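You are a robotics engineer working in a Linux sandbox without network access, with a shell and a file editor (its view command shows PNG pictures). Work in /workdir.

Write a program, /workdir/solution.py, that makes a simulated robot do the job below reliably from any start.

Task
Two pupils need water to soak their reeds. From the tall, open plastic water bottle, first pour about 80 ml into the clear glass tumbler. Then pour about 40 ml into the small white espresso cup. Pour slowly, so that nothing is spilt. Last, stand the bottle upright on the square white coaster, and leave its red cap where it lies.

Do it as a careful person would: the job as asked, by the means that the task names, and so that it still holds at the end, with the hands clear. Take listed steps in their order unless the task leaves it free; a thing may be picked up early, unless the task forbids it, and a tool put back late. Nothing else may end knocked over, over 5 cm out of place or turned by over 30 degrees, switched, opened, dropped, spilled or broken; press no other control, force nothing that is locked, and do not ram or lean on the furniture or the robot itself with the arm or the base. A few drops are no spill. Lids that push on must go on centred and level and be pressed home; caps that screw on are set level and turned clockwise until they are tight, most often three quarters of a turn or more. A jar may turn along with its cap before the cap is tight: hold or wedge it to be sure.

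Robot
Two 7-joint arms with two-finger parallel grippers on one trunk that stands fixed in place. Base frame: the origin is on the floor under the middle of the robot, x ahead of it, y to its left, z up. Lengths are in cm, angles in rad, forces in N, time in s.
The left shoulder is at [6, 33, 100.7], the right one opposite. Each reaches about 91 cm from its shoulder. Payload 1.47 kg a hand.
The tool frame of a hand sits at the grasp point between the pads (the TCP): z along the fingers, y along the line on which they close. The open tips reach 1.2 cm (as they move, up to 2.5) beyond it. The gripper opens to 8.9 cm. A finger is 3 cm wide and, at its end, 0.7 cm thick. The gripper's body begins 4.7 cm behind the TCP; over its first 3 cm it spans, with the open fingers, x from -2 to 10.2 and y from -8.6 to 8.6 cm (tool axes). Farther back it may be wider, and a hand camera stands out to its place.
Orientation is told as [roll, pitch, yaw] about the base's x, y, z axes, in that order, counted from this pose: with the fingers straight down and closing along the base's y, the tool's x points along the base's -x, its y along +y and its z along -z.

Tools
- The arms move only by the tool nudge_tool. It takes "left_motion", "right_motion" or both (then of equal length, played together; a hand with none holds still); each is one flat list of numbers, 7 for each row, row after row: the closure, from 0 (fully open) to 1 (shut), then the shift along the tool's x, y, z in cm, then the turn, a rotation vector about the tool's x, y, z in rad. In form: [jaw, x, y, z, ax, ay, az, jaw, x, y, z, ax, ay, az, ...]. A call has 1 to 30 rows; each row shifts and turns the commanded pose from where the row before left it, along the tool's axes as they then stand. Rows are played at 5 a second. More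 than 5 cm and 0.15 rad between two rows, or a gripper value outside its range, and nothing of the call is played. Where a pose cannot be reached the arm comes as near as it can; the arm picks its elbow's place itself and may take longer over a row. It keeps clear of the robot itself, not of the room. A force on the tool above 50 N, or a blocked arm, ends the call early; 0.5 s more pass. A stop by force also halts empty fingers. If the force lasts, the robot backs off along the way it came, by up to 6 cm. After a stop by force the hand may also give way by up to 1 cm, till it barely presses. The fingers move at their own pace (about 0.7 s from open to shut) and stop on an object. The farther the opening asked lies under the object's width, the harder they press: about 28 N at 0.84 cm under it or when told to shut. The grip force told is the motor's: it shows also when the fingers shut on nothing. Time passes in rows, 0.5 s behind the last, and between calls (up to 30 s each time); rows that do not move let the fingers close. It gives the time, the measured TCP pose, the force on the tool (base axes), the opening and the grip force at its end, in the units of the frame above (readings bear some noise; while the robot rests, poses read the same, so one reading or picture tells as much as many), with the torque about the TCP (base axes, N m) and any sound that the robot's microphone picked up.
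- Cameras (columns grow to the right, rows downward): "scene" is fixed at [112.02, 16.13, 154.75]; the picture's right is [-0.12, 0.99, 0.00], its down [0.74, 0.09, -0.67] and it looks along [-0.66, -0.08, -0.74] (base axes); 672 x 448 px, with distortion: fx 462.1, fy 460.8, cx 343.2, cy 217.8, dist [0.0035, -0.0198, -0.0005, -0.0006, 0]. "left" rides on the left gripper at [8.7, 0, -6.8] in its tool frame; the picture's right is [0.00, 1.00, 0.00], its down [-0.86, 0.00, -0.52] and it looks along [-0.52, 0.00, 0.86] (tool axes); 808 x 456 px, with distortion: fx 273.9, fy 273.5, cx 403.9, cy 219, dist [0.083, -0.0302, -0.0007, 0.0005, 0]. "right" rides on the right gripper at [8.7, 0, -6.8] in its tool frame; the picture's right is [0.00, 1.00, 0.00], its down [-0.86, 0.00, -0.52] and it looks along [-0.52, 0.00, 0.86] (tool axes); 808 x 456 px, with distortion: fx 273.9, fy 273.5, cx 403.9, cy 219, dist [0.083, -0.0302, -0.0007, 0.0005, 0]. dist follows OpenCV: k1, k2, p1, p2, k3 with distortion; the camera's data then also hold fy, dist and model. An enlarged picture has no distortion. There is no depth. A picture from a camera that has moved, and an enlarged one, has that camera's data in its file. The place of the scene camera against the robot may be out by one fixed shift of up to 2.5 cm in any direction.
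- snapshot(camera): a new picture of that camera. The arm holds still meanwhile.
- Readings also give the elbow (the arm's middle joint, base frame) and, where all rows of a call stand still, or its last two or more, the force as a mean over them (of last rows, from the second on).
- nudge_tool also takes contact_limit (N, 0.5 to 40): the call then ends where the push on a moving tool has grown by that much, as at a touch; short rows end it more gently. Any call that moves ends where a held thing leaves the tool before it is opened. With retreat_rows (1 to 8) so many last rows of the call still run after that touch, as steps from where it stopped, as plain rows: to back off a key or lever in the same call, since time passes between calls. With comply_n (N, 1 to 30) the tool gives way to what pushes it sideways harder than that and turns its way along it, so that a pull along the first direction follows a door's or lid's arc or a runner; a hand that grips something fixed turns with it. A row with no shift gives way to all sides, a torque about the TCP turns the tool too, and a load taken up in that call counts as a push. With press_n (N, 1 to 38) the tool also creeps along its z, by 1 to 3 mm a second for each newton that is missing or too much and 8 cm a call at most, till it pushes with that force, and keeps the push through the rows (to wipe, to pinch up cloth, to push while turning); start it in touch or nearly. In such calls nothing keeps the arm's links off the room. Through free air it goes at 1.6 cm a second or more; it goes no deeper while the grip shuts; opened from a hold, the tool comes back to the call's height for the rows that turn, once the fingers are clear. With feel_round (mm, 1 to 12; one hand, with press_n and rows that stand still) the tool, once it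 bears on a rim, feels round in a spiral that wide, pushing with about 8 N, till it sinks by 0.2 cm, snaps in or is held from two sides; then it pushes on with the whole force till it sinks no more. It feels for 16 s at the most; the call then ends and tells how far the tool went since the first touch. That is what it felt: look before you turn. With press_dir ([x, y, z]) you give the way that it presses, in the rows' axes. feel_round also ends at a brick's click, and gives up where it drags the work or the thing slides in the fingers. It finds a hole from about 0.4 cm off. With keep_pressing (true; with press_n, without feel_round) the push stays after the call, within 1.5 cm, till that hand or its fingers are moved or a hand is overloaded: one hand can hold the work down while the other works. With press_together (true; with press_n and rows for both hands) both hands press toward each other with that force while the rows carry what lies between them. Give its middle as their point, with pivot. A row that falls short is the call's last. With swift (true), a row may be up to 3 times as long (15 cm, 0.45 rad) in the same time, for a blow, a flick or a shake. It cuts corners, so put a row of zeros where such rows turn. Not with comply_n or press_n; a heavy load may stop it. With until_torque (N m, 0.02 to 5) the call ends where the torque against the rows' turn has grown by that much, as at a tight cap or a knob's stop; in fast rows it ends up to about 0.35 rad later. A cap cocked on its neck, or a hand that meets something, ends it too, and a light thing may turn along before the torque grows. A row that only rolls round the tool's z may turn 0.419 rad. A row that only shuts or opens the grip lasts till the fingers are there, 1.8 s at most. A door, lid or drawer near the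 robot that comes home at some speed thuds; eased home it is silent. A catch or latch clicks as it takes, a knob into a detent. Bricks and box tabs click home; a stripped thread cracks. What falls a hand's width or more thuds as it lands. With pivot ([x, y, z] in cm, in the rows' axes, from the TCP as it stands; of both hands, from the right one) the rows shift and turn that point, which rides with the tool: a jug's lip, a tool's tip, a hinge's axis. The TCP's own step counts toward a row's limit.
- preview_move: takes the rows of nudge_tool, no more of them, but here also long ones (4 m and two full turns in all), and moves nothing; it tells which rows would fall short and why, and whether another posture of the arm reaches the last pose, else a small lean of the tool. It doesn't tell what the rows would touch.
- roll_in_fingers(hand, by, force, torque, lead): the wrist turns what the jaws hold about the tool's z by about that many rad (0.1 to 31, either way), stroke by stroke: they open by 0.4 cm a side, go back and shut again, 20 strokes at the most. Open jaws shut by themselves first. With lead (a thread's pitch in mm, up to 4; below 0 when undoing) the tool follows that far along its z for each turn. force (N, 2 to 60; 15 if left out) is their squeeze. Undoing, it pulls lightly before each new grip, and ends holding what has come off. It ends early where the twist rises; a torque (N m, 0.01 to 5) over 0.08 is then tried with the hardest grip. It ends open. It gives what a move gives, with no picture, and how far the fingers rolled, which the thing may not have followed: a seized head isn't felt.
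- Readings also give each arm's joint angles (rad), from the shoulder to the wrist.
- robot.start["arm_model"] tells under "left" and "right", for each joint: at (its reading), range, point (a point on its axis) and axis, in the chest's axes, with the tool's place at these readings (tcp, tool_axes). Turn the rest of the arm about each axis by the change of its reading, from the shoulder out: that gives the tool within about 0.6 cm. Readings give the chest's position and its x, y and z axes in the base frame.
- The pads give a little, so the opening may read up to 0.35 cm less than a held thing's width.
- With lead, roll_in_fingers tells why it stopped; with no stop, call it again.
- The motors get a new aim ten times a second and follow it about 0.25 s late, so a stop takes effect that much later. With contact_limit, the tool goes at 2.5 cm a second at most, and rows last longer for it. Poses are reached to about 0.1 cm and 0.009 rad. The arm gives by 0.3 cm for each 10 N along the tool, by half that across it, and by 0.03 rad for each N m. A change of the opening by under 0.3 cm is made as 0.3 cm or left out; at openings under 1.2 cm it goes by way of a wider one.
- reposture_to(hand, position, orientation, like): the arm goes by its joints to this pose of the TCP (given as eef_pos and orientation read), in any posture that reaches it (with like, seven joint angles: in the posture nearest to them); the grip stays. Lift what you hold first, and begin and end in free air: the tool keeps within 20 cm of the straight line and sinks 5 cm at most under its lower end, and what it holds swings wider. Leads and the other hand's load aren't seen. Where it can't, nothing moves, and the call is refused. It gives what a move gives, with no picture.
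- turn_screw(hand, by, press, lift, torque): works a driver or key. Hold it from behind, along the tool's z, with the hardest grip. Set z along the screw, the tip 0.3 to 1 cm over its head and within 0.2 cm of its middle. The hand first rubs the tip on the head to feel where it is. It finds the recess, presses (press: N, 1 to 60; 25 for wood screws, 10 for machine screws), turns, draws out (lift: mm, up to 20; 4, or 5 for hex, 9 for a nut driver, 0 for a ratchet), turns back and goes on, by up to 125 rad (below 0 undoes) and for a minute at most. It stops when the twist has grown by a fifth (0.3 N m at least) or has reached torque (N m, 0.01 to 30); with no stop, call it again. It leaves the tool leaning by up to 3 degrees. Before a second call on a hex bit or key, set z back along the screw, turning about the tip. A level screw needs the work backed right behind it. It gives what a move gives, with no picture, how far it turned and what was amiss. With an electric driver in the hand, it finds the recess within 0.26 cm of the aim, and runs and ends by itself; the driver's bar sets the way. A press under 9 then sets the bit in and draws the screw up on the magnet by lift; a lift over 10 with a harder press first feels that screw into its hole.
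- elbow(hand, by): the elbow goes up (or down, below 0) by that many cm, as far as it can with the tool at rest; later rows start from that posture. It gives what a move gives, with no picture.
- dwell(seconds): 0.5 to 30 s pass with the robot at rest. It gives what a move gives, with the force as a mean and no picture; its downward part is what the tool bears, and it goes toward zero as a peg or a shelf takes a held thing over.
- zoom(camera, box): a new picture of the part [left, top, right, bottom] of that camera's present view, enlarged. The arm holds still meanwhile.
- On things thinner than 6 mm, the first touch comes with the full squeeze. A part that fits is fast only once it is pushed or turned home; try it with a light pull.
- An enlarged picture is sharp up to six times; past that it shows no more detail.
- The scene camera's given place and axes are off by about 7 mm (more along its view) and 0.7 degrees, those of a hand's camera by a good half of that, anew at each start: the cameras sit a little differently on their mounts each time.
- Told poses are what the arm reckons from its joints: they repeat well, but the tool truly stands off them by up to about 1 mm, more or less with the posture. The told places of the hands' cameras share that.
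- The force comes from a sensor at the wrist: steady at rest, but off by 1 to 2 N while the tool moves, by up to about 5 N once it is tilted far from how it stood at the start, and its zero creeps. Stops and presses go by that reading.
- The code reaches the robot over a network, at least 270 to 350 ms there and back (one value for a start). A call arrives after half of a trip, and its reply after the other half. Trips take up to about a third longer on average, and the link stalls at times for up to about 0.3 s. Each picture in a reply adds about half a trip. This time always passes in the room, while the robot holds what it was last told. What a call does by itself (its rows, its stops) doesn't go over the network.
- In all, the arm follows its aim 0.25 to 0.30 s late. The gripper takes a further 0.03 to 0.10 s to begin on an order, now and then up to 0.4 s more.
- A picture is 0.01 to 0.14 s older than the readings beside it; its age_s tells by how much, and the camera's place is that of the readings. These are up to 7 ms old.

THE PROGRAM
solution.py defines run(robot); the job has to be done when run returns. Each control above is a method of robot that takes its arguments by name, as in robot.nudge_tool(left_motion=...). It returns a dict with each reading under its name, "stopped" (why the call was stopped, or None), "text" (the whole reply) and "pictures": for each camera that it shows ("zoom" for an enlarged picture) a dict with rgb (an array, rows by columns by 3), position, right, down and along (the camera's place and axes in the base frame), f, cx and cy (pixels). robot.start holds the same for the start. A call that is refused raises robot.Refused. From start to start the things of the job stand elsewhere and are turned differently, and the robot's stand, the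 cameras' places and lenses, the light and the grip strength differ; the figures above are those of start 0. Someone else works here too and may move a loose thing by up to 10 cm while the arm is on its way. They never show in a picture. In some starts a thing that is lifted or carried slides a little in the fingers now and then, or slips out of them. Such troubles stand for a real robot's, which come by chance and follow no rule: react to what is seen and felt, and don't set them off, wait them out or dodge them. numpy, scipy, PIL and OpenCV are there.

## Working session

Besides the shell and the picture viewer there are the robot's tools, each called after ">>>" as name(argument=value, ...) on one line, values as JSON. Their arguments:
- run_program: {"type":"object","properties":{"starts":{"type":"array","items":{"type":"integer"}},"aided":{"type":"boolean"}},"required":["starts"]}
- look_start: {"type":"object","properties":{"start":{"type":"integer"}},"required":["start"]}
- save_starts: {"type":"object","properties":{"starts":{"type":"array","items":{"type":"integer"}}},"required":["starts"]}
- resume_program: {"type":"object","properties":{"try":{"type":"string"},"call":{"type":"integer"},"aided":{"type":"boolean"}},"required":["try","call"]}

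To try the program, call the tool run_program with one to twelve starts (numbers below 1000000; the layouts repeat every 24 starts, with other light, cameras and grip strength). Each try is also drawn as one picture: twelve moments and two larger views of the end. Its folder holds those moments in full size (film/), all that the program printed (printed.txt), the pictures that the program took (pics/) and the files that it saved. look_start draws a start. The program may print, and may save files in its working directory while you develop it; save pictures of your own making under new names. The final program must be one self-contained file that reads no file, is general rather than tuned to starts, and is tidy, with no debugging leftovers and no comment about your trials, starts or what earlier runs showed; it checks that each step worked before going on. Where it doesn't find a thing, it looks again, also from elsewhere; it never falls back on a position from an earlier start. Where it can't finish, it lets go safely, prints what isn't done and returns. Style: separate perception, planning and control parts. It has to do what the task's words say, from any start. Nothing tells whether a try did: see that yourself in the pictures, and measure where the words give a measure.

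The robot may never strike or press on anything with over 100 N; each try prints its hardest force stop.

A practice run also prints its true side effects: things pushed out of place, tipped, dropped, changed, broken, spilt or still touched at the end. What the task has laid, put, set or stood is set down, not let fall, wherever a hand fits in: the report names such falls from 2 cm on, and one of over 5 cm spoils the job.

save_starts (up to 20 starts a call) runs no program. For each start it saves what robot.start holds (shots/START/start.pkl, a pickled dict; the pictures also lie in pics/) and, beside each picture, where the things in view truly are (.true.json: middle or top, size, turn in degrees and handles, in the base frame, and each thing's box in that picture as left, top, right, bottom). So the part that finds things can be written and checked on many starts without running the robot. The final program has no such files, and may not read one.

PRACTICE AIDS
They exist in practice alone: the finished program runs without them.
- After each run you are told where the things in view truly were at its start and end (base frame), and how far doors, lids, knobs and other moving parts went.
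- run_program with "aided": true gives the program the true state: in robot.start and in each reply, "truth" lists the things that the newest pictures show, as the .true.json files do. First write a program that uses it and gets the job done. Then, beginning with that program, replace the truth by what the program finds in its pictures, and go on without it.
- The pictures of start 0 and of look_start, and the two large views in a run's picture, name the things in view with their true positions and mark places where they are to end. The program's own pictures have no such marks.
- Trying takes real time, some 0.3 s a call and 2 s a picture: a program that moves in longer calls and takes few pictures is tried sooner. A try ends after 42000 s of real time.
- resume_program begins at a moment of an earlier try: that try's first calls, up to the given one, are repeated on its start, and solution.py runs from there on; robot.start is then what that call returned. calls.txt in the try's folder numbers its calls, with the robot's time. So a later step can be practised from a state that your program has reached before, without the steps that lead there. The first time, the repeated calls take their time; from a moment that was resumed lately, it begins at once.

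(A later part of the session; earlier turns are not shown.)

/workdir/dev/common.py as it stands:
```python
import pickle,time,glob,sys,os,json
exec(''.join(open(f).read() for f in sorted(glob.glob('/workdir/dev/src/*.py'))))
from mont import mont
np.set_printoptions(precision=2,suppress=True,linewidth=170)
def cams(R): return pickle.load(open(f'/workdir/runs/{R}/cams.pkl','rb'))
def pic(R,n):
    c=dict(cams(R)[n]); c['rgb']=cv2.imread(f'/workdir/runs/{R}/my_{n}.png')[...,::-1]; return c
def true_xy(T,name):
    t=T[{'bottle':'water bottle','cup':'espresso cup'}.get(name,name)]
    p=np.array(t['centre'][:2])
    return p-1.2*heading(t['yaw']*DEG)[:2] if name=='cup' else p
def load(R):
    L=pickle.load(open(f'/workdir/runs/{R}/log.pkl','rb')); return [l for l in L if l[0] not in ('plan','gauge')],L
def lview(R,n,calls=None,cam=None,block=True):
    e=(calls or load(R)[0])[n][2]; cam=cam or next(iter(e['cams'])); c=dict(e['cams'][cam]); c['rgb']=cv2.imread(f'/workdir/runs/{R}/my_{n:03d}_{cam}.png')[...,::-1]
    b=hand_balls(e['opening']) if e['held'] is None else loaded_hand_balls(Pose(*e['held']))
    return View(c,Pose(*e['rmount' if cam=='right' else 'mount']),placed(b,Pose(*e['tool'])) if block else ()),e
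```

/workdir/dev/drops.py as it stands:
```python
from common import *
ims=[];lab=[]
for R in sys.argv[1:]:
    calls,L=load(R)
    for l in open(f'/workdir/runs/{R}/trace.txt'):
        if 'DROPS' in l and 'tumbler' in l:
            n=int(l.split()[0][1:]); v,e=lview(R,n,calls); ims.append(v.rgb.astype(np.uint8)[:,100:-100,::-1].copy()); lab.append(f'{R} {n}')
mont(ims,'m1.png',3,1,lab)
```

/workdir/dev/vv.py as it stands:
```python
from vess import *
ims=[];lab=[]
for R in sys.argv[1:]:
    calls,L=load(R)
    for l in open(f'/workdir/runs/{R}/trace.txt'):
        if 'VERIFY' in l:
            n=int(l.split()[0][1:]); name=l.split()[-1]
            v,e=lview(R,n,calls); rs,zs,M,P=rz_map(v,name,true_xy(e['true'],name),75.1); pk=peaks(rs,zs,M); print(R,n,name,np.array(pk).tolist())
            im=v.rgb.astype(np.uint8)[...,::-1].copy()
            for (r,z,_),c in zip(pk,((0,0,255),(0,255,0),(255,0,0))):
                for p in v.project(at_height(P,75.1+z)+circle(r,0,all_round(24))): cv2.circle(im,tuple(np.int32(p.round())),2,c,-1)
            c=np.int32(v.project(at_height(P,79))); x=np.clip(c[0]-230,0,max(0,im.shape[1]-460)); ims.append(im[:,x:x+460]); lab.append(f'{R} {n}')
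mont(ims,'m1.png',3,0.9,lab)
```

```bash
cd /workdir/dev && python drops.py 019_start33518 019_start38 019_start19422 019_start77069 019_start54 019_start36 && cp m1.png d1.png; python vv.py 019_start33518 019_start38 019_start19422 019_start77069 019_start54 019_start36 019_start44 019_start68; cat ../runs/019_start33518/trace.txt | grep -v " hold " | cut -c1-150 | sed -n 1,140p
```

```text
019_start33518 379 tumbler [[3.4, 3.56, 0.5], [3.21, 3.84, 0.49], [2.88, 4.26, 0.42]]
019_start33518 383 cup [[2.5, 3.26, 0.53], [2.59, 3.96, 0.4], [2.31, 4.34, 0.38]]
019_start38 213 tumbler [[3.44, 3.74, 0.56], [3.27, 3.98, 0.55], [2.53, 4.88, 0.42]]
019_start38 217 cup [[2.56, 3.52, 0.58], [2.36, 4.22, 0.39], [2.34, 4.54, 0.39]]
019_start19422 207 tumbler [[3.36, 3.86, 0.55], [2.73, 4.68, 0.45], [2.13, 5.42, 0.38]]
019_start19422 211 cup [[2.54, 3.46, 0.63], [2.35, 4.68, 0.38], [2.59, 3.88, 0.35]]
019_start77069 232 tumbler [[3.35, 3.88, 0.53], [2.86, 4.52, 0.43], [2.52, 4.92, 0.39]]
019_start77069 236 cup [[2.5, 3.4, 0.63], [2.31, 4.34, 0.37], [2.49, 4.22, 0.36]]
019_start54 259 tumbler [[3.44, 3.8, 0.54], [2.28, 5.26, 0.39], [1.97, 5.64, 0.37]]
019_start54 263 cup [[2.5, 3.16, 0.58], [2.28, 4.28, 0.39], [2.42, 4.12, 0.38]]
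019_start36 172 tumbler [[3.4, 3.82, 0.59], [2.63, 4.8, 0.44], [2.17, 5.38, 0.38]]
019_start36 176 cup [[2.5, 3.34, 0.59], [2.38, 4.5, 0.38], [2.55, 3.82, 0.37]]
019_start44 113 tumbler [[3.35, 3.64, 0.59], [2.89, 4.26, 0.49], [2.13, 5.22, 0.43]]
019_start44 117 cup [[2.52, 3.56, 0.62], [2.33, 4.54, 0.41], [2.44, 4.58, 0.41]]
019_start68 117 tumbler [[3.38, 3.82, 0.52], [3.27, 3.98, 0.52], [2.66, 4.76, 0.41]]
019_start68 121 cup [[2.55, 3.6, 0.56], [1.41, 2.32, 0.27], [2.51, 0.6, 0.11]]
#12 t=23.8 r=138    spot coaster 2.0 1.48 [ 0.07 -0.06]
#12 t=23.8 r=138 survey z 75.09 {'bottle': array([-0.09,  0.17]), 'tumbler': array([-0.16,  0.14]), 'cup': array([0.06, 0.02]), 'coaster': array([-0.1
#13 t=55.9 r=141 side -38 swing -8
#15 t=59.7 r=145 elbow [-1.23  0.13  1.53  2.67 -0.42 -0.83  0.07] [ 12.28  35.1  129.7 ]  2.026, -3.002] right_elbow: [4.19, -52.1, 123.49] chest pos
#16 t=59.7 r=147    confirm bottle share 1.00 [-0.14  0.28]
#16 t=59.7 r=147    confirm cup share 1.00 [0.12 0.11]
#16 t=59.7 r=147    confirm tumbler share 1.00 [-0.2   0.21]
#18 t=61.8 r=151   ring (array([-0.61,  0.64,  0.65]), array([0.65, 0.5 ]))
#20 t=64.6 r=156   ring (array([-0.23,  0.29,  0.18]), array([ 0.55, -0.02]))
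#22 t=67.1 r=159   ring (array([-0.15,  0.25,  0.12]), array([-0.07, -0.01]))
#24 t=69.5 r=164   ring (array([-0.09,  0.19,  0.11]), array([-0.18, -0.05]))
#26 t=71.8 r=168   ring (array([-0.1 ,  0.19,  0.13]), array([-0.16,  0.1 ]))
#28 t=74.2 r=172   ring (array([-0.12,  0.19,  0.14]), array([-0.47,  0.04]))
#38 t=85.7 r=190 width 5.59 5.59
#43 t=92.5 r=209   lines [10.26  2.04  9.54]
#43 t=92.5 r=209   level (np.float64(9.97), np.float64(286.3))
#46 t=96.8 r=219   lines [10.22  1.9   9.54]
#46 t=96.8 r=219   level (np.float64(9.99), np.float64(286.9))
#46 t=96.8 r=219 GAUGE 286.5887353434732
#46 t=96.8 r=219 PLAN V 286.6 want 78.0 46 max 89.11
#46 t=96.8 r=221 stance az -94 spin 50 [5.3  4.29 3.26 2.2  1.66 1.48 1.3  1.13 1.03]
#49 t=111.6 r=248    confirm tumbler share 1.00 [-0.06 -0.01]
#49 t=111.6 r=248    confirm cup share 0.25 None
#49 t=111.6 r=248    spot cup 13.0 0.57 [-0.88  0.73]
#50 t=111.6 r=250    spot cup 1.0 0.68 [-0.9   0.69]
#54 t=122.7 r=324 side -46 swing -16
#58 t=135.0 r=347 force -2.58 [65.68 -1.14 89.24]
#59 t=139.6 r=355 STOPPED stopped in row 19 (left hand): the force on the tool changed by as much as was asked; the commanded pose now lies on the row
#60 t=141.3 r=358 force -1.56 [65.67 -1.13 87.63]
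#61 t=142.9 r=361 MOVED water bottle [65.8, -1.3, 85.7] [66.1, -1.7, 85.7] hand [65.67 -1.13 87.63]
#66 t=151.9 r=372 side -38 swing -8
#68 t=155.6 r=377 elbow [-0.72  0.02  0.96  2.65 -0.52 -0.87  0.23] [ 11.51  32.11 129.89]  2.026, -3.002] right_elbow: [4.19, -52.1, 123.49] chest po
#69 t=155.6 r=378    confirm bottle share 1.00 [-0.12  0.27]
#69 t=155.6 r=378    confirm cup share 1.00 [0.12 0.11]
#69 t=155.6 r=378    confirm tumbler share 1.00 [-0.19  0.25]
#71 t=157.5 r=382   ring (array([-0.58,  0.65,  0.62]), array([ 0.54, -0.56]))
#73 t=160.5 r=387   ring (array([-0.21,  0.32,  0.19]), array([ 0.17, -0.09]))
#75 t=162.9 r=391   ring (array([-0.13,  0.25,  0.14]), array([0.15, 0.14]))
#77 t=165.2 r=394   ring (array([-0.08,  0.23,  0.1 ]), array([-0.09,  0.09]))
#79 t=167.4 r=398   ring (array([-0.06,  0.19,  0.11]), array([-0.16,  0.11]))
#81 t=169.8 r=403   ring (array([-0.09,  0.23,  0.11]), array([-0.45,  0.07]))
#91 t=180.6 r=419 width 5.57 5.57
#95 t=187.1 r=435 stance az -94 spin 50 [5.3  4.29 3.26 2.2  1.66 1.48 1.3  1.13 1.03]
#98 t=200.1 r=459    confirm tumbler share 1.00 [-0.04 -0.02]
#98 t=200.1 r=459    confirm cup share 0.26 None
#98 t=200.1 r=459    spot cup 13.0 0.61 [-0.87  0.76]
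#99 t=200.1 r=462    spot cup 1.0 0.50 [-0.9   0.81]
#101 t=204.4 r=530    confirm tumbler share 0.61 [ 0.08 -0.01]
#101 t=204.4 r=530    confirm cup share 0.00 None
#101 t=204.4 r=530    spot cup 13.0 0.10 [-9.66  7.03]
#106 t=217.7 r=560 side -54 swing -24
#110 t=230.3 r=586 force -2.35 [66.06 -1.61 89.2 ]
#111 t=234.7 r=594 STOPPED stopped in row 18 (left hand): the force on the tool changed by as much as was asked; the commanded pose now lies on the ro
#112 t=236.5 r=597 force -2.41 [66.05 -1.57 87.72]
#114 t=239.3 r=603 force -0.71 [65.99 -1.63 87.71]
#118 t=246.2 r=613 MOVED water bottle [65.7, -1.2, 85.8] [65.3, -0.8, 85.6] hand [65.98 -1.6  87.64]
#120 t=249.8 r=618 side -38 swing -8
#122 t=253.8 r=622 elbow [-0.8   0.05  1.07  2.64 -0.49 -0.86  0.18] [ 12.    32.6  129.77] , 2.025, -3.002] right_elbow: [4.21, -52.0, 123.5] chest p
#123 t=253.8 r=624    confirm bottle share 1.00 None
#123 t=253.8 r=624    spot bottle 13.0 1.42 [-0.04  0.23]
#123 t=253.8 r=624    confirm cup share 1.00 [0.11 0.11]
#123 t=253.8 r=624    confirm tumbler share 1.00 [-0.23  0.22]
#125 t=255.7 r=628   ring (array([-0.59,  0.69,  0.76]), array([-0.65,  0.16]))
#127 t=258.6 r=633   ring (array([-0.18,  0.38,  0.2 ]), array([ 0.05, -0.1 ]))
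#129 t=261.0 r=637   ring (array([-0.04,  0.26,  0.11]), array([0.2 , 0.21]))
#131 t=263.4 r=642   ring (array([-0.02,  0.21,  0.1 ]), array([-0.16, -0.  ]))
#133 t=265.6 r=647   ring (array([-0.01,  0.21,  0.13]), array([-0.15,  0.08]))
#135 t=268.0 r=651   ring (array([-0.  ,  0.23,  0.15]), array([-0.41, -0.3 ]))
#145 t=278.8 r=668 width 5.615 5.59
#149 t=285.4 r=685 stance az -94 spin 62 [5.3  4.29 3.26 2.2  1.66 1.48 1.3  1.13 1.03]
#152 t=297.7 r=708    confirm tumbler share 1.00 [-0.1   0.05]
#152 t=297.7 r=708    confirm cup share 0.46 [-0.21 -0.03]
#156 t=308.4 r=734 side -30 swing 0
#160 t=320.6 r=757 force -2.52 [65.31 -0.54 88.81]
#161 t=324.8 r=765 STOPPED stopped in row 17 (left hand): the force on the tool changed by as much as was asked; the commanded pose now lies on the ro
#162 t=326.6 r=769 force -2.76 [65.27 -0.57 87.49]
#164 t=329.4 r=773 force -0.74 [65.25 -0.54 87.48]
#170 t=340.1 r=788 side -30 swing 0
#172 t=343.9 r=792 elbow [-0.01 -0.06  0.51  2.73 -0.03 -0.85  0.04] [  8.9   30.5  130.19] , 2.025, -3.004] right_elbow: [4.2, -52.01, 123.5] chest p
#173 t=343.9 r=794    confirm bottle share 1.00 [-0.02  0.17]
#173 t=343.9 r=794    confirm cup share 1.00 [0.23 0.15]
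#173 t=343.9 r=794    confirm tumbler share 1.00 [-0.06  0.26]
#175 t=345.8 r=798   ring (array([-0.67,  0.55,  0.71]), array([-0.52,  0.16]))
#177 t=348.6 r=802   ring (array([-0.23,  0.31,  0.25]), array([0.27, 0.14]))
#179 t=351.0 r=806   ring (array([-0.11,  0.24,  0.17]), array([0.26, 0.24]))
#181 t=353.4 r=810   ring (array([-0.08,  0.19,  0.14]), array([-0.11, -0.24]))
#183 t=355.6 r=814   ring (array([-0.07,  0.21,  0.14]), array([ 0.03, -0.06]))
#185 t=358.1 r=818   ring (array([-0.08,  0.2 ,  0.15]), array([-0.31,  0.02]))
#192 t=367.1 r=830 STOPPED stopped in row 1 (left hand): the held thing left the tool; the commanded pose is now the measured one
#195 t=369.4 r=836 width 5.619999999999999 5.47
#199 t=376.0 r=852 side -29 swing 0
#203 t=384.4 r=868 force -2.58 [64.96 -0.5  89.98]
#204 t=388.8 r=876 STOPPED stopped in row 18 (left hand): the force on the tool changed by as much as was asked; the commanded pose now lies on the ro
#205 t=390.6 r=879 force 0.08 [64.88 -0.49 88.6 ]
#211 t=401.2 r=891 side -29 swing 0
#213 t=404.4 r=895 elbow [-0.02 -0.07  0.52  2.75 -0.03 -0.85  0.05] [  8.58  30.5  130.19] , 2.025, -3.004] right_elbow: [4.2, -52.01, 123.5] chest p
#214 t=404.4 r=897    confirm bottle share 1.00 [-0.06  0.13]
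#214 t=404.4 r=897    confirm cup share 1.00 [0.2  0.12]
#214 t=404.4 r=897    confirm tumbler share 1.00 [-0.05  0.28]
#216 t=406.4 r=900   ring (array([-0.71,  0.54,  0.74]), array([-0.42,  0.76]))
#218 t=409.2 r=905   ring (array([-0.24,  0.28,  0.24]), array([0.21, 0.05]))
#220 t=411.6 r=909   ring (array([-0.14,  0.2 ,  0.16]), array([0.08, 0.15]))
#222 t=414.0 r=913   ring (array([-0.11,  0.18,  0.14]), array([-0.09, -0.2 ]))
#224 t=416.2 r=917   ring (array([-0.09,  0.15,  0.14]), array([-0.06, -0.01]))
#226 t=418.6 r=921   ring (array([-0.1 ,  0.18,  0.14]), array([-0.35,  0.  ]))
#236 t=429.5 r=937 width 5.575 5.45
#240 t=435.6 r=953 stance az -94 spin 50 [5.3  4.29 3.26 2.2  1.66 1.48 1.3  1.13 1.03]
#245 t=454.2 r=991 side -54 swing -24
#249 t=466.8 r=1013 force -2.46 [64.79 -0.67 89.99]
#250 t=471.2 r=1021 STOPPED stopped in row 18 (left hand): the force on the tool changed by as much as was asked; the commanded pose now lies on the r
#251 t=473.0 r=1024 force 0.18 [64.81 -0.7  88.56]
#257 t=483.7 r=1038 side -54 swing -24
#259 t=487.4 r=1042 elbow [-1.3   1.05  1.54  2.18 -2.39 -0.13  1.21] [ 17.81  56.2  115.21] , 2.025, -3.004] right_elbow: [4.2, -52.01, 123.5] chest 
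#260 t=487.4 r=1043    confirm bottle share 1.00 [-0.07  0.22]
#260 t=487.4 r=1043    confirm cup share 1.00 [-0.02 -0.02]
#260 t=487.4 r=1043    confirm tumbler share 1.00 [-0.19  0.16]
#262 t=489.4 r=1047   ring (array([-0.5 ,  0.89,  0.75]), array([-0.19, -0.22]))
#264 t=492.1 r=1051   ring (array([-0.16,  0.38,  0.16]), array([0.19, 0.32]))
#266 t=494.6 r=1055   ring (array([-0.14,  0.31,  0.14]), array([-0.4 ,  0.04]))
#268 t=497.0 r=1059   ring (array([-0.07,  0.26,  0.13]), array([-0.47,  0.04]))
#270 t=499.2 r=1063   ring (array([-0.06,  0.23,  0.1 ]), array([-0.33, -0.06]))
#272 t=501.8 r=1066   ring (array([-0.01,  0.18,  0.08]), array([-0.13, -0.1 ]))
#282 t=512.6 r=1082 width 5.595 5.47
#286 t=519.9 r=1098 stance az -94 spin 62 [5.3  4.29 3.26 2.2  1.66 1.48 1.3  1.13 1.03]
#289 t=532.8 r=1122    confirm tumbler share 1.00 [-0.07  0.03]
#289 t=532.8 r=1122    confirm cup share 0.43 [-0.18 -0.12]
#291 t=536.7 r=1131    confirm tumbler share 0.65 [0.02 0.03]
#291 t=536.7 r=1131    confirm cup share 0.00 None
#291 t=536.7 r=1131    spot cup 13.0 0.09 [-6.53  6.38]
#297 t=555.0 r=1916    confirm tumbler share 0.69 [-0.07  0.03]
#299 t=562.0 r=2000 side -46 swing -16
#303 t=574.5 r=2027 force -1.7 [64.6  -0.48 89.21]
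#304 t=579.1 r=2035 STOPPED stopped in row 19 (left hand): the force on the tool changed by as much as was asked; the commanded pose now lies on the r
#305 t=580.8 r=2039 force -0.02 [64.65 -0.54 87.73]
#311 t=591.6 r=2056 side -62 swing -32
#313 t=596.1 r=2063 elbow [-0.7   0.45  0.64  2.07 -1.62 -0.92  0.71] [ 20.71  41.29 125.21] 2.025, -3.005] right_elbow: [4.09, -51.99, 123.49] chest 
#314 t=596.1 r=2064    confirm bottle share 1.00 [0.06 0.17]
#314 t=596.1 r=2064    confirm cup share 1.00 [0.07 0.08]
#314 t=596.1 r=2064    confirm tumbler share 0.96 [0.02 0.3 ]
#316 t=598.0 r=2068   ring (array([-0.29,  0.82,  0.71]), array([0.22, 0.22]))
```

View /workdir/dev/d1.png

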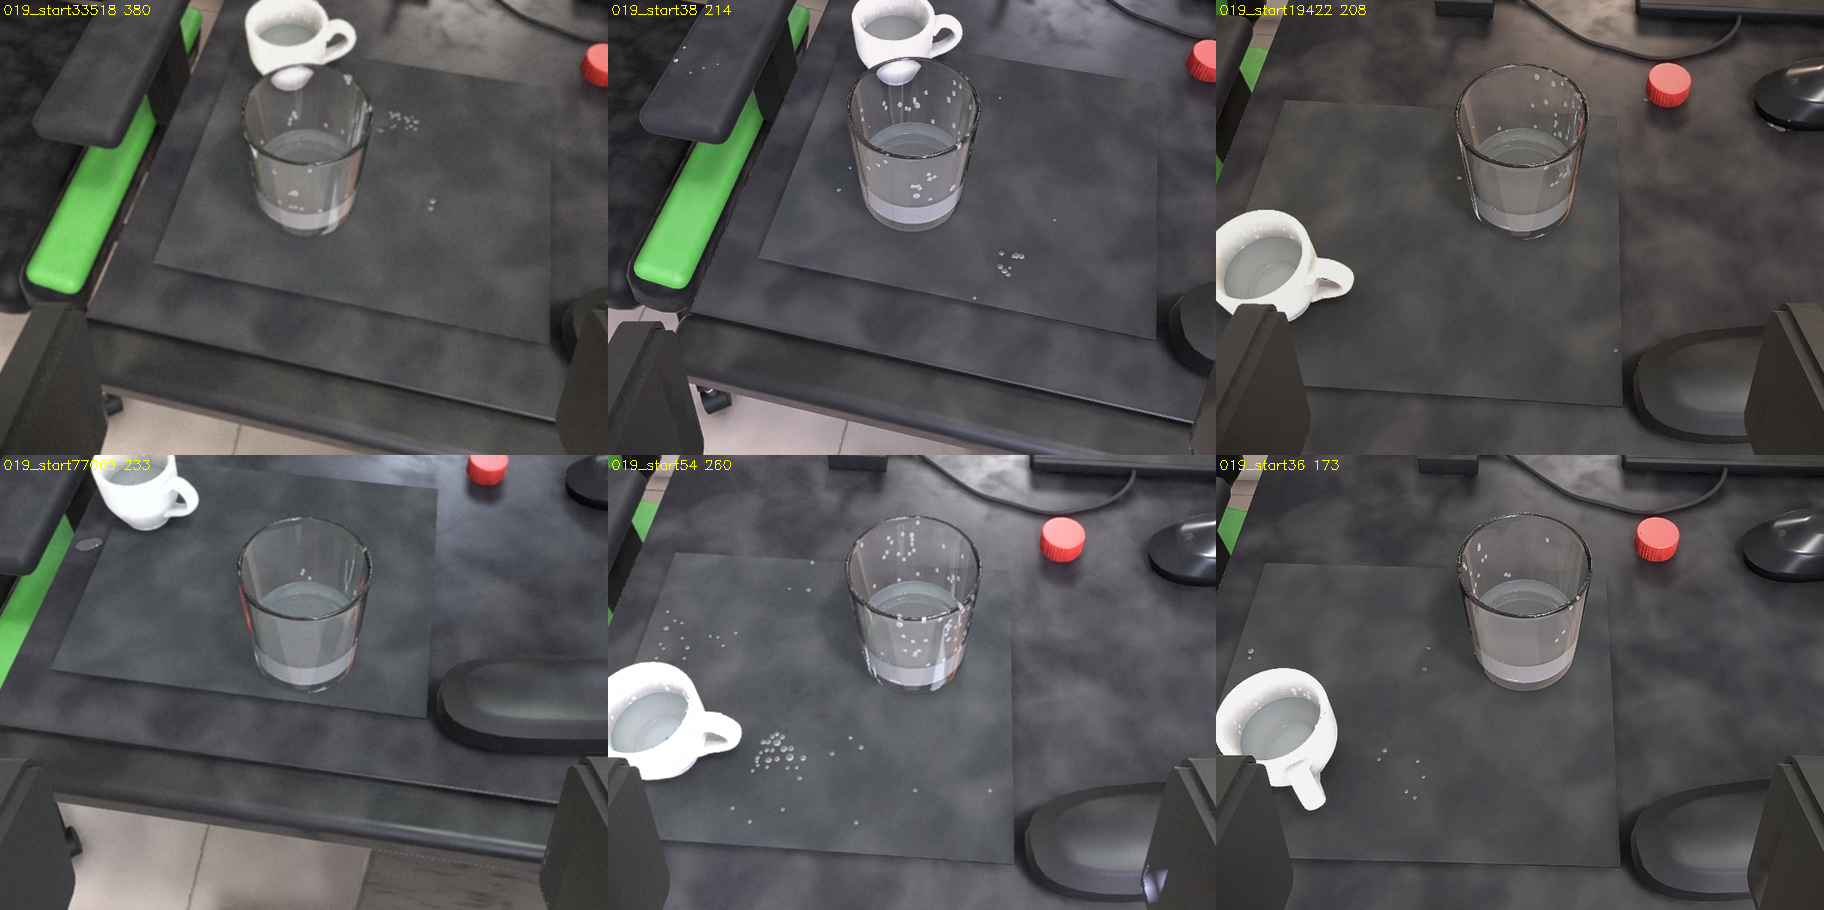

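View /workdir/dev/m1.png

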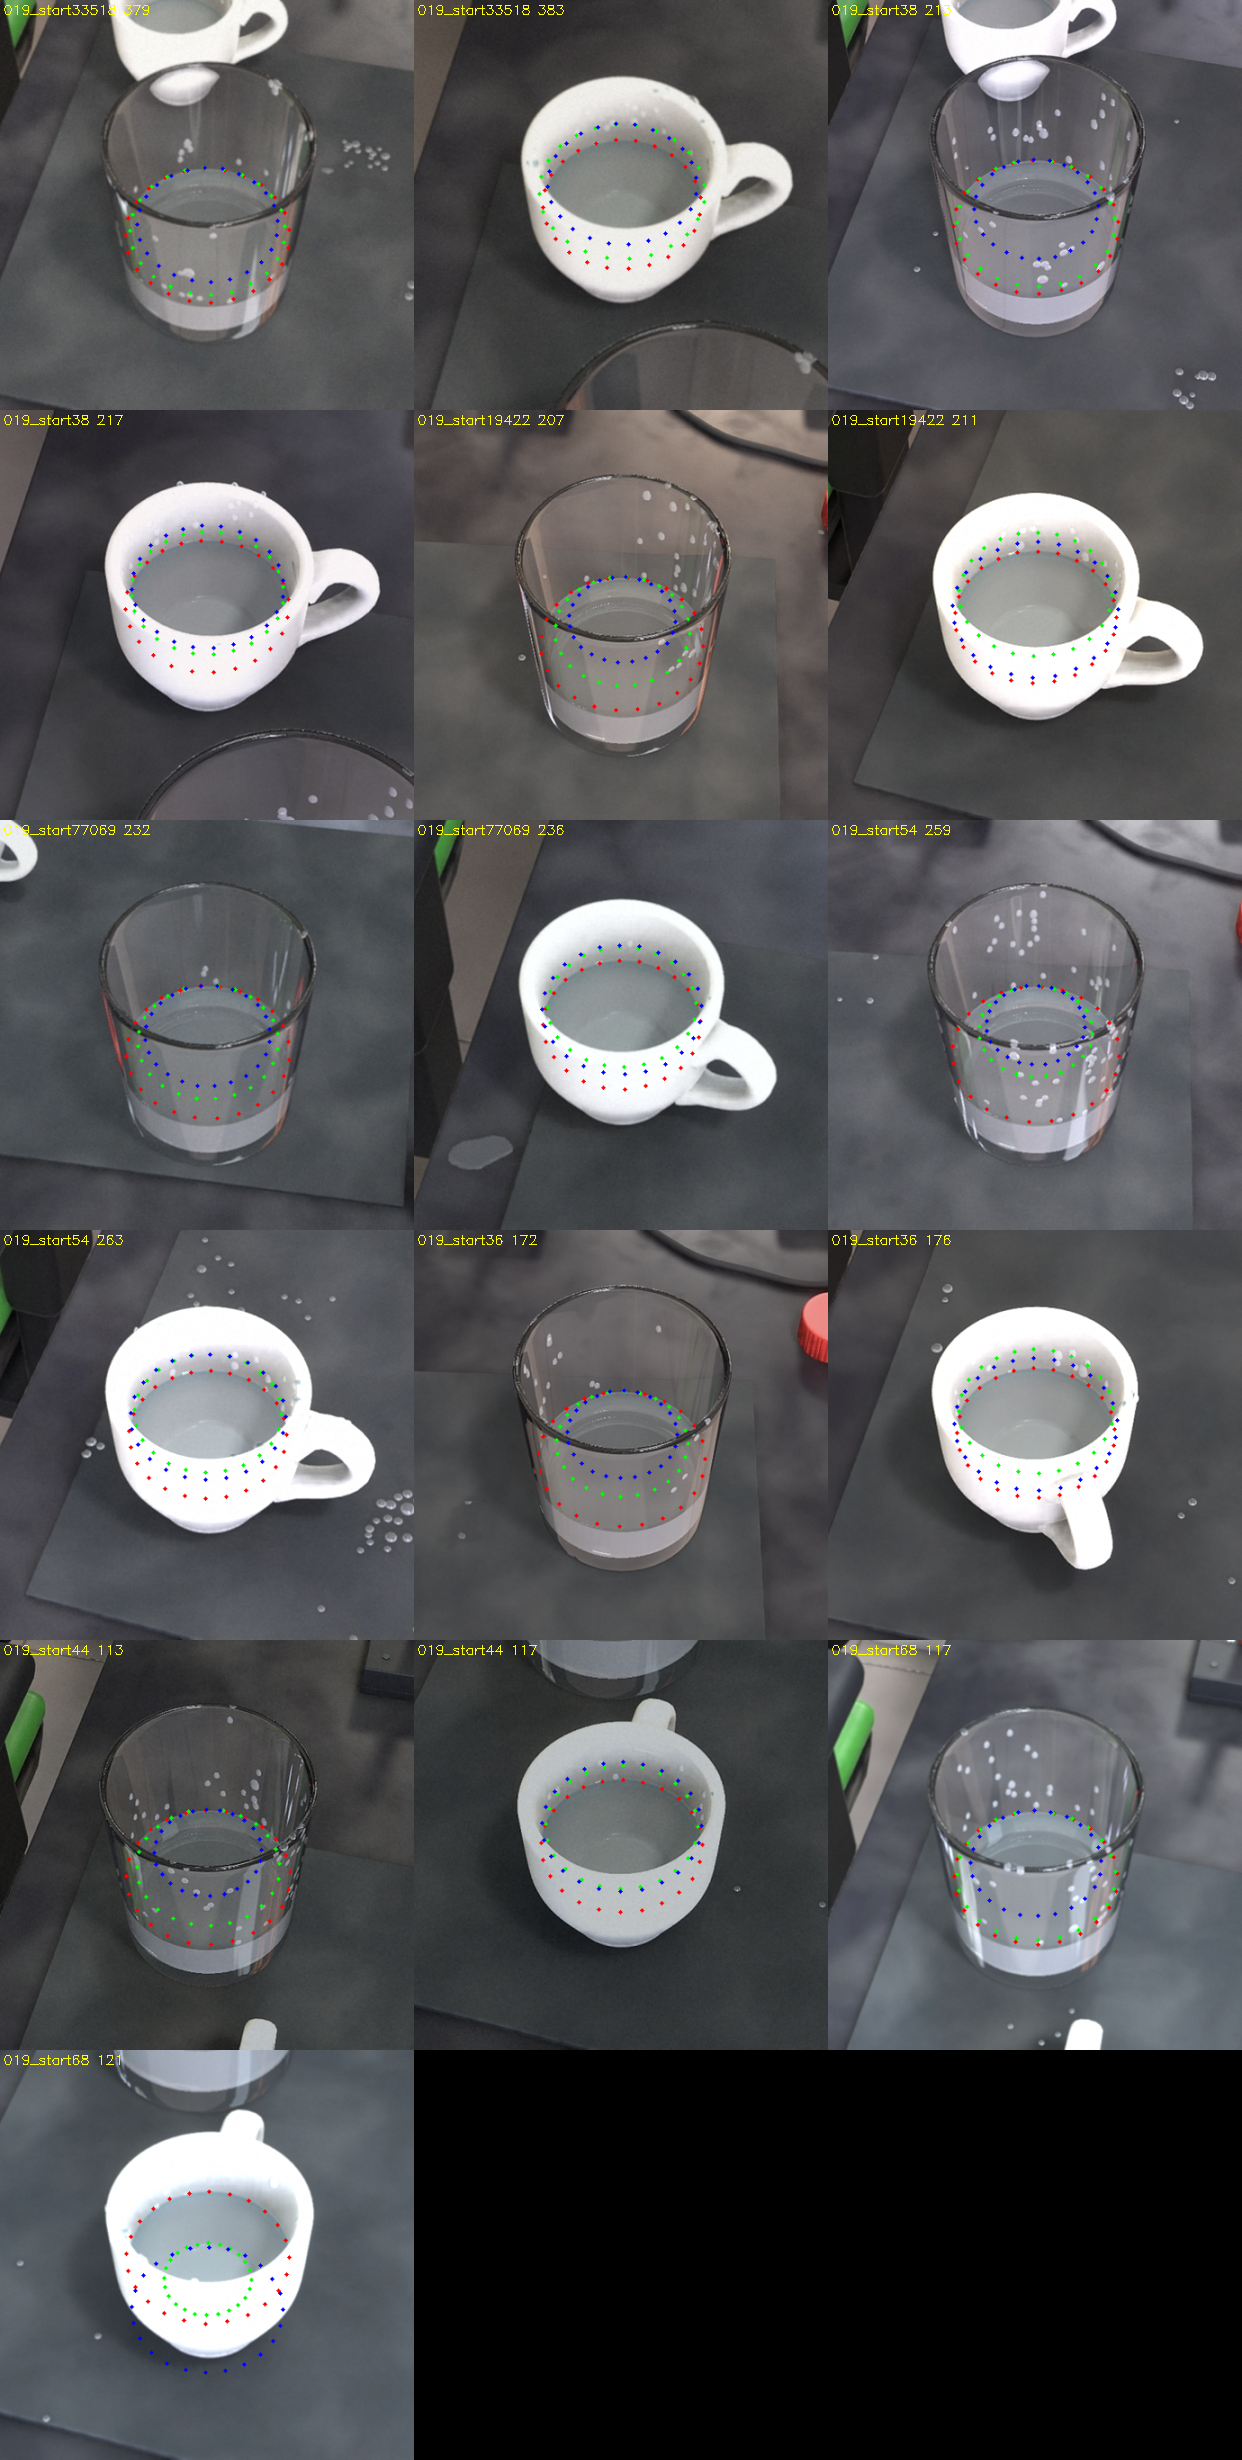

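```bash
cd /workdir && grep -rl -i "spil" runs --include=*.txt | head; for f in runs/019_*/trace.txt; do echo $f; grep -E "PLAN|GAUGE|stance" $f | cut -c1-130; done; grep -l DROPS runs/*/trace.txt
```

```text
runs/019_start19422/trace.txt
#46 t=102.1 r=227 GAUGE 233.69972661391182
#46 t=102.1 r=227 PLAN V 233.7 want 78.0 49 max 91.45
#46 t=102.1 r=230 stance az -128 spin 62 [7.31 5.89 4.77 3.64 2.53 1.5  1.21 1.06 0.96]
#63 t=151.2 r=995 GAUGE 149.73410076887234
#63 t=151.2 r=995 PLAN V 149.7 want 33.0 33 max 93.47
#63 t=151.2 r=999 stance az -91 spin 50 [8.9  7.72 6.49 5.24 3.96 2.66 1.56 1.2  0.9 ]
#111 t=248.0 r=1194 stance az -78 spin 62 [8.9  7.71 6.49 5.24 3.96 2.66 1.75 1.2  0.9 ]
#169 t=365.1 r=1978 GAUGE 115.0365436455347
#169 t=365.1 r=1979 PLAN V 115.0 want 5.3 21 max 93.72
#169 t=365.1 r=1981 stance az -91 spin 50 [8.9  7.7  6.47 5.21 3.92 2.61 1.58 1.18 0.89]
#188 t=417.4 r=2233 GAUGE 109.12682512185305
runs/019_start33518/trace.txt
#46 t=96.8 r=219 GAUGE 286.5887353434732
#46 t=96.8 r=219 PLAN V 286.6 want 78.0 46 max 89.11
#46 t=96.8 r=221 stance az -94 spin 50 [5.3  4.29 3.26 2.2  1.66 1.48 1.3  1.13 1.03]
#95 t=187.1 r=435 stance az -94 spin 50 [5.3  4.29 3.26 2.2  1.66 1.48 1.3  1.13 1.03]
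#149 t=285.4 r=685 stance az -94 spin 62 [5.3  4.29 3.26 2.2  1.66 1.48 1.3  1.13 1.03]
#240 t=435.6 r=953 stance az -94 spin 50 [5.3  4.29 3.26 2.2  1.66 1.48 1.3  1.13 1.03]
#286 t=519.9 r=1098 stance az -94 spin 62 [5.3  4.29 3.26 2.2  1.66 1.48 1.3  1.13 1.03]
#344 t=632.9 r=2143 GAUGE 212.19786834716928
#344 t=632.9 r=2143 PLAN V 212.2 want 33.0 32 max 90.50
#344 t=632.9 r=2145 stance az 74 spin -74 [8.89 7.83 6.74 5.62 4.47 3.63 3.2  2.83 2.95]
#360 t=674.7 r=2377 GAUGE 174.35779006856134
runs/019_start36/trace.txt
#46 t=104.3 r=269 GAUGE 288.76281673438336
#46 t=104.3 r=269 PLAN V 288.8 want 78.0 46 max 89.03
#46 t=104.3 r=271 stance az -68 spin 50 [9.16 7.6  5.9  4.68 3.41 2.21 1.31 1.14 1.03]
#64 t=151.3 r=958 GAUGE 219.06544908803224
#64 t=151.3 r=958 PLAN V 219.1 want 10.3 22 max 89.22
#64 t=151.3 r=960 stance az -68 spin 50 [9.34 8.01 6.34 4.93 3.72 2.48 1.38 1.13 1.02]
#79 t=189.4 r=1282 GAUGE 209.21053942132886
#79 t=189.4 r=1282 PLAN V 209.2 want 33.0 32 max 90.63
#79 t=189.4 r=1284 stance az -94 spin 50 [8.9  7.83 6.73 5.61 4.46 3.29 2.11 1.54 1.13]
#137 t=309.1 r=1909 GAUGE 179.6263952166791
#137 t=309.1 r=1909 PLAN V 179.6 want 10.4 23 max 90.94
#137 t=309.1 r=1911 stance az -82 spin 62 [8.9  7.82 6.7  5.57 4.4  3.22 2.08 1.55 1.11]
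#153 t=354.4 r=2175 GAUGE 169.73108615723424
runs/019_start38/trace.txt
#46 t=105.3 r=265 GAUGE 228.42329067058782
#46 t=105.3 r=266 PLAN V 228.4 want 78.0 49 max 91.66
#46 t=105.3 r=268 stance az -94 spin 50 [5.3  4.19 3.05 1.87 1.58 1.39 1.2  1.05 0.95]
#63 t=157.1 r=980 GAUGE 155.7352979281775
#63 t=157.1 r=981 PLAN V 155.7 want 7.3 22 max 91.90
#63 t=157.1 r=984 stance az -69 spin 62 [5.3  4.18 3.02 1.84 1.57 1.38 1.19 1.05 0.94]
#81 t=203.9 r=1212 GAUGE 146.35822325007052
#81 t=203.9 r=1212 PLAN V 146.4 want 33.0 33 max 93.62
#81 t=203.9 r=1213 stance az 74 spin -62 [8.9  7.71 6.48 5.22 3.93 2.63 2.47 2.45 2.42]
#138 t=319.8 r=1856 GAUGE 112.9608230373104
#138 t=319.8 r=1856 PLAN V 113.0 want 6.6 22 max 93.93
#138 t=319.8 r=1858 stance az 61 spin -68 [10.51  9.81  9.02  8.08  7.52  7.05  6.61  6.19  5.79]
#194 t=431.5 r=2248 GAUGE 102.97058930960392
runs/019_start44/trace.txt
#46 t=101.9 r=267 GAUGE 250.21212195466717
#46 t=101.9 r=267 PLAN V 250.2 want 78.0 48 max 90.67
#46 t=101.9 r=269 stance az -69 spin 68 [5.31 4.31 3.92 3.51 3.09 2.66 2.22 1.77 1.32]
#63 t=151.1 r=970 GAUGE 176.50219174594105
#63 t=151.1 r=970 PLAN V 176.5 want 33.0 33 max 92.15
#63 t=151.1 r=973 stance az -66 spin 62 [8.9  7.77 6.6  5.41 4.19 2.95 1.98 1.42 1.01]
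#79 t=195.3 r=1441 GAUGE 140.23022761630665
#79 t=195.3 r=1441 PLAN V 140.2 want 3.7 20 max 92.51
#79 t=195.3 r=1443 stance az -66 spin 62 [8.9  7.75 6.57 5.36 4.13 2.87 1.9  1.33 0.98]
#94 t=235.2 r=1795 GAUGE 134.07099251919166
runs/019_start54/trace.txt
#46 t=102.2 r=253 GAUGE 272.9546926578319
#46 t=102.2 r=253 PLAN V 273.0 want 78.0 47 max 89.65
#46 t=102.2 r=255 stance az -66 spin 50 [6.76 5.2  3.21 2.13 1.64 1.46 1.28 1.11 1.01]
#104 t=218.5 r=1115 GAUGE 200.06985638374033
#104 t=218.5 r=1115 PLAN V 200.1 want 7.1 21 max 89.93
#104 t=218.5 r=1117 stance az -128 spin 62 [7.54 6.15 5.02 3.96 2.89 1.88 1.27 1.1  1.  ]
#162 t=333.9 r=1835 GAUGE 188.26707169628057
#162 t=333.9 r=1835 PLAN V 188.3 want 33.0 32 max 91.64
#162 t=333.9 r=1838 stance az -91 spin 62 [8.9  7.79 6.65 5.48 4.28 3.07 1.97 1.41 1.05]
#220 t=452.0 r=2302 GAUGE 179.5706356910737
#220 t=452.0 r=2302 PLAN V 179.6 want 31.3 32 max 91.91
#220 t=452.0 r=2305 stance az -91 spin 62 [8.9  7.78 6.62 5.44 4.23 3.01 1.9  1.34 1.03]
#240 t=507.7 r=2558 GAUGE 149.63507255401032
runs/019_start68/trace.txt
#46 t=102.4 r=251 GAUGE 249.3246448283462
#46 t=102.4 r=251 PLAN V 249.3 want 78.0 48 max 90.71
#46 t=102.4 r=254 stance az -81 spin 62 [5.3  4.23 3.12 2.63 2.2  1.75 1.3  1.08 0.98]
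#63 t=151.0 r=1000 GAUGE 168.19652606318675
#63 t=151.0 r=1001 PLAN V 168.2 want 33.0 33 max 92.52
#63 t=151.0 r=1003 stance az -91 spin 50 [8.9  7.75 6.57 5.36 4.13 2.87 1.79 1.28 0.98]
#80 t=198.4 r=1690 GAUGE 132.60907842393794
#80 t=198.4 r=1690 PLAN V 132.6 want 4.4 20 max 92.87
#80 t=198.4 r=1692 stance az -91 spin 62 [8.9  7.74 6.54 5.32 4.07 2.79 1.84 1.25 0.95]
#98 t=244.7 r=1973 GAUGE 128.41031554782003
runs/019_start77069/trace.txt
#47 t=102.7 r=264 GAUGE 285.7652460201944
#47 t=102.7 r=264 PLAN V 285.8 want 78.0 46 max 89.15
#47 t=102.7 r=267 stance az -98 spin 62 [5.3  4.29 3.25 2.19 1.65 1.47 1.3  1.13 1.03]
#97 t=200.2 r=435 stance az -98 spin 62 [5.3  4.29 3.25 2.19 1.65 1.47 1.3  1.13 1.03]
#155 t=316.5 r=1293 GAUGE 203.424063703604
#155 t=316.5 r=1293 PLAN V 203.4 want 33.0 32 max 90.97
#155 t=316.5 r=1295 stance az -81 spin 62 [8.9  7.82 6.7  5.56 4.4  3.21 2.01 1.41 1.11]
#213 t=434.5 r=1946 GAUGE 163.4778731520315
runs/010_start0/trace.txt
runs/010_start10/trace.txt
runs/010_start11/trace.txt
runs/010_start7/trace.txt
runs/010_start8/trace.txt
runs/010_start9/trace.txt
runs/012_start11/trace.txt
runs/012_start26/trace.txt
runs/012_start27/trace.txt
runs/012_start3/trace.txt
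runs/012_start4/trace.txt
runs/012_start5/trace.txt
runs/015_start24/trace.txt
runs/015_start25/trace.txt
runs/015_start28/trace.txt
runs/015_start29/trace.txt
runs/015_start30/trace.txt
runs/015_start31/trace.txt
runs/015_start32/trace.txt
runs/015_start34/trace.txt
runs/015_start35/trace.txt
runs/019_start19422/trace.txt
runs/019_start33518/trace.txt
runs/019_start36/trace.txt
runs/019_start38/trace.txt
runs/019_start44/trace.txt
runs/019_start54/trace.txt
runs/019_start68/trace.txt
runs/019_start77069/trace.txt
```

```bash
cd /workdir/dev && python drops.py 015_start24 015_start25 015_start28 015_start29 015_start30 015_start31 015_start32 015_start34 015_start35 && cp m1.png d1.png; cat ../runs/019_start54/trace.txt | cut -c1-150 | awk -F'[# ]' '$2>=160 && $2<=182'; cat ../runs/019_start77069/trace.txt | cut -c1-150 | awk -F'[# ]' '$2>=155 && $2<=175'
```

```text
#161 t=333.9 r=1831   hold [ 0.1   0.03 -0.03] [-0.   -0.06 -0.  ] 5.49 14.6 err [-0.03 -0.01  0.18] q [ 0.91  0.51 -0.26  1.92  0.67 -0.62 -0.33]
#162 t=333.9 r=1835   lines [10.48  6.4   1.76  8.94  6.58  8.46]
#162 t=333.9 r=1835   level (np.float64(6.63), np.float64(188.6))
#162 t=333.9 r=1835 GAUGE 188.26707169628057
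#162 t=333.9 r=1835 PLAN V 188.3 want 33.0 32 max 91.64
#162 t=333.9 r=1838 stance az -91 spin 62 [8.9  7.79 6.65 5.48 4.28 3.07 1.97 1.41 1.05]
#165 t=349.1 r=1869   hold [ 0.03 -0.01 -0.55] [ 0.02 -1.5  -0.  ] 5.49 14.4 err [-0.03 -0.09  0.09] q [ 0.18  0.56 -0.5   1.36 -2.14 -0.38  1.09]
#165 t=349.1 r=1869    confirm cup share 1.00 [-0.08 -0.18]
#165 t=349.1 r=1869    confirm tumbler share 0.00 None
#165 t=349.1 r=1869    spot tumbler 13.0 0.08 [ 6.73 10.79]
#167 t=353.7 r=1880   hold [ 0.01 -0.   -0.48] [ 0.14 -1.55  0.  ] 5.49 13.9 err [-0.04 -0.05  0.13] q [-0.13  0.8   0.07  1.31 -2.3  -0.02  1.03]
#167 t=353.7 r=1880    confirm cup share 1.00 [-0.06 -0.15]
#167 t=353.7 r=1880    confirm tumbler share 0.00 None
#167 t=353.7 r=1880    spot tumbler 13.0 0.03 [ 6.22 11.02]
#169 t=358.1 r=1925   hold [ 0.02 -0.   -0.51] [-0.03 -1.48 -0.  ] 5.49 14.7 err [ 0.07 -0.06  0.1 ] q [-0.04  0.86 -0.04  1.34 -2.35  0.13  0.97]
#173 t=370.3 r=2155   hold [ 0.17  0.04 -0.53] [ 0.06 -6.1   0.01] 5.49 14.6 err [ 0.05 -0.05  0.09] q [-0.01  0.8  -0.11  1.29 -2.17 -0.08  1.01]
#173 t=370.3 r=2155    confirm cup share 1.00 [-0.03 -0.17]
#175 t=377.5 r=2171   hold [ 0.18 -0.04 -0.51] [-0.06 -6.22  0.01] 5.49 14.1 err [ 0.02 -0.07  0.09] q [ 0.41  0.7  -0.76  1.57 -0.9  -0.47  1.21]
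#175 t=377.5 r=2171 side -37 swing -8
#177 t=384.2 r=2185   hold [ 0.08  0.   -1.16] [ 0.28 -8.35  0.04] 5.49 14.7 err [ 0.03 -0.05  0.22] q [ 0.92  0.55 -0.75  1.84 -0.89 -0.65  1.  ]
#179 t=390.9 r=2196 force -5.2 [67.92 -1.52 89.36]
#180 t=395.7 r=2206 STOPPED stopped in row 20 (left hand): the force on the tool changed by as much as was asked; the commanded pose now lies on the r
#181 t=397.6 r=2209 force -3.69 [67.86 -1.55 87.82]
#155 t=316.5 r=1293   lines [10.36  6.78  1.52]
#155 t=316.5 r=1293   level (np.float64(7.15), np.float64(203.7))
#155 t=316.5 r=1293 GAUGE 203.424063703604
#155 t=316.5 r=1293 PLAN V 203.4 want 33.0 32 max 90.97
#155 t=316.5 r=1295 stance az -81 spin 62 [8.9  7.82 6.7  5.56 4.4  3.21 2.01 1.41 1.11]
#158 t=331.6 r=1324   hold [ 0.07 -0.1  -0.15] [ -0.35 -10.7   -0.11] 5.48 11.3 err [-0.09 -0.12  0.11] q [-0.62  0.85  1.03  1.39 -1.73  0.65  0.07]
#158 t=331.6 r=1324    confirm cup share 1.00 [-0.21 -0.22]
#158 t=331.6 r=1324    confirm tumbler share 0.00 None
#158 t=331.6 r=1325    spot tumbler 13.0 0.28 [11.62  4.95]
#160 t=336.4 r=1335   hold [ 0.07 -0.08 -0.13] [ -0.19 -10.78  -0.09] 5.48 10.5 err [-0.05 -0.13  0.13] q [-0.36  1.17  0.85  1.07 -1.95  0.58  0.21]
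#160 t=336.4 r=1335    confirm cup share 0.78 [-0.21 -0.23]
#160 t=336.4 r=1335    confirm tumbler share 0.00 None
#160 t=336.4 r=1336    spot tumbler 13.0 0.11 [11.82  3.54]
#162 t=340.9 r=1388   hold [ 0.13 -0.1  -0.19] [ -0.38 -10.91  -0.11] 5.48 11.1 err [ 0.04 -0.23 -0.01] q [-0.21  1.24  0.75  0.98 -1.97  0.89  0.11]
#166 t=353.1 r=1784   hold [ 0.07 -0.06 -0.17] [ -0.16 -10.82  -0.09] 5.48 10.2 err [-0.05 -0.2   0.08] q [-0.24  1.19  0.85  0.97 -1.84  0.85  0.11]
#166 t=353.1 r=1784    confirm cup share 0.85 [-0.14 -0.28]
#168 t=360.3 r=1800   hold [ 0.1  -0.04 -0.2 ] [  0.   -10.73  -0.08] 5.48 10.2 err [-0.05  0.11  0.25] q [-0.53  1.11  1.11  1.1  -1.74  0.44  0.88]
#168 t=360.3 r=1800 side -55 swing -24
#170 t=367.2 r=1816   hold [ 0.05 -0.01 -0.63] [  0.19 -13.36  -0.04] 5.48 11.1 err [0.01 0.11 0.3 ] q [-0.65  1.07  1.39  1.79 -1.45  0.2   0.36]
#172 t=373.9 r=1828 force -2.09 [65.66 -3.3  88.93]
#173 t=378.4 r=1837 STOPPED stopped in row 18 (left hand): the force on the tool changed by as much as was asked; the commanded pose now lies on the r
#174 t=380.3 r=1841 force -0.37 [65.65 -3.32 87.45]
```

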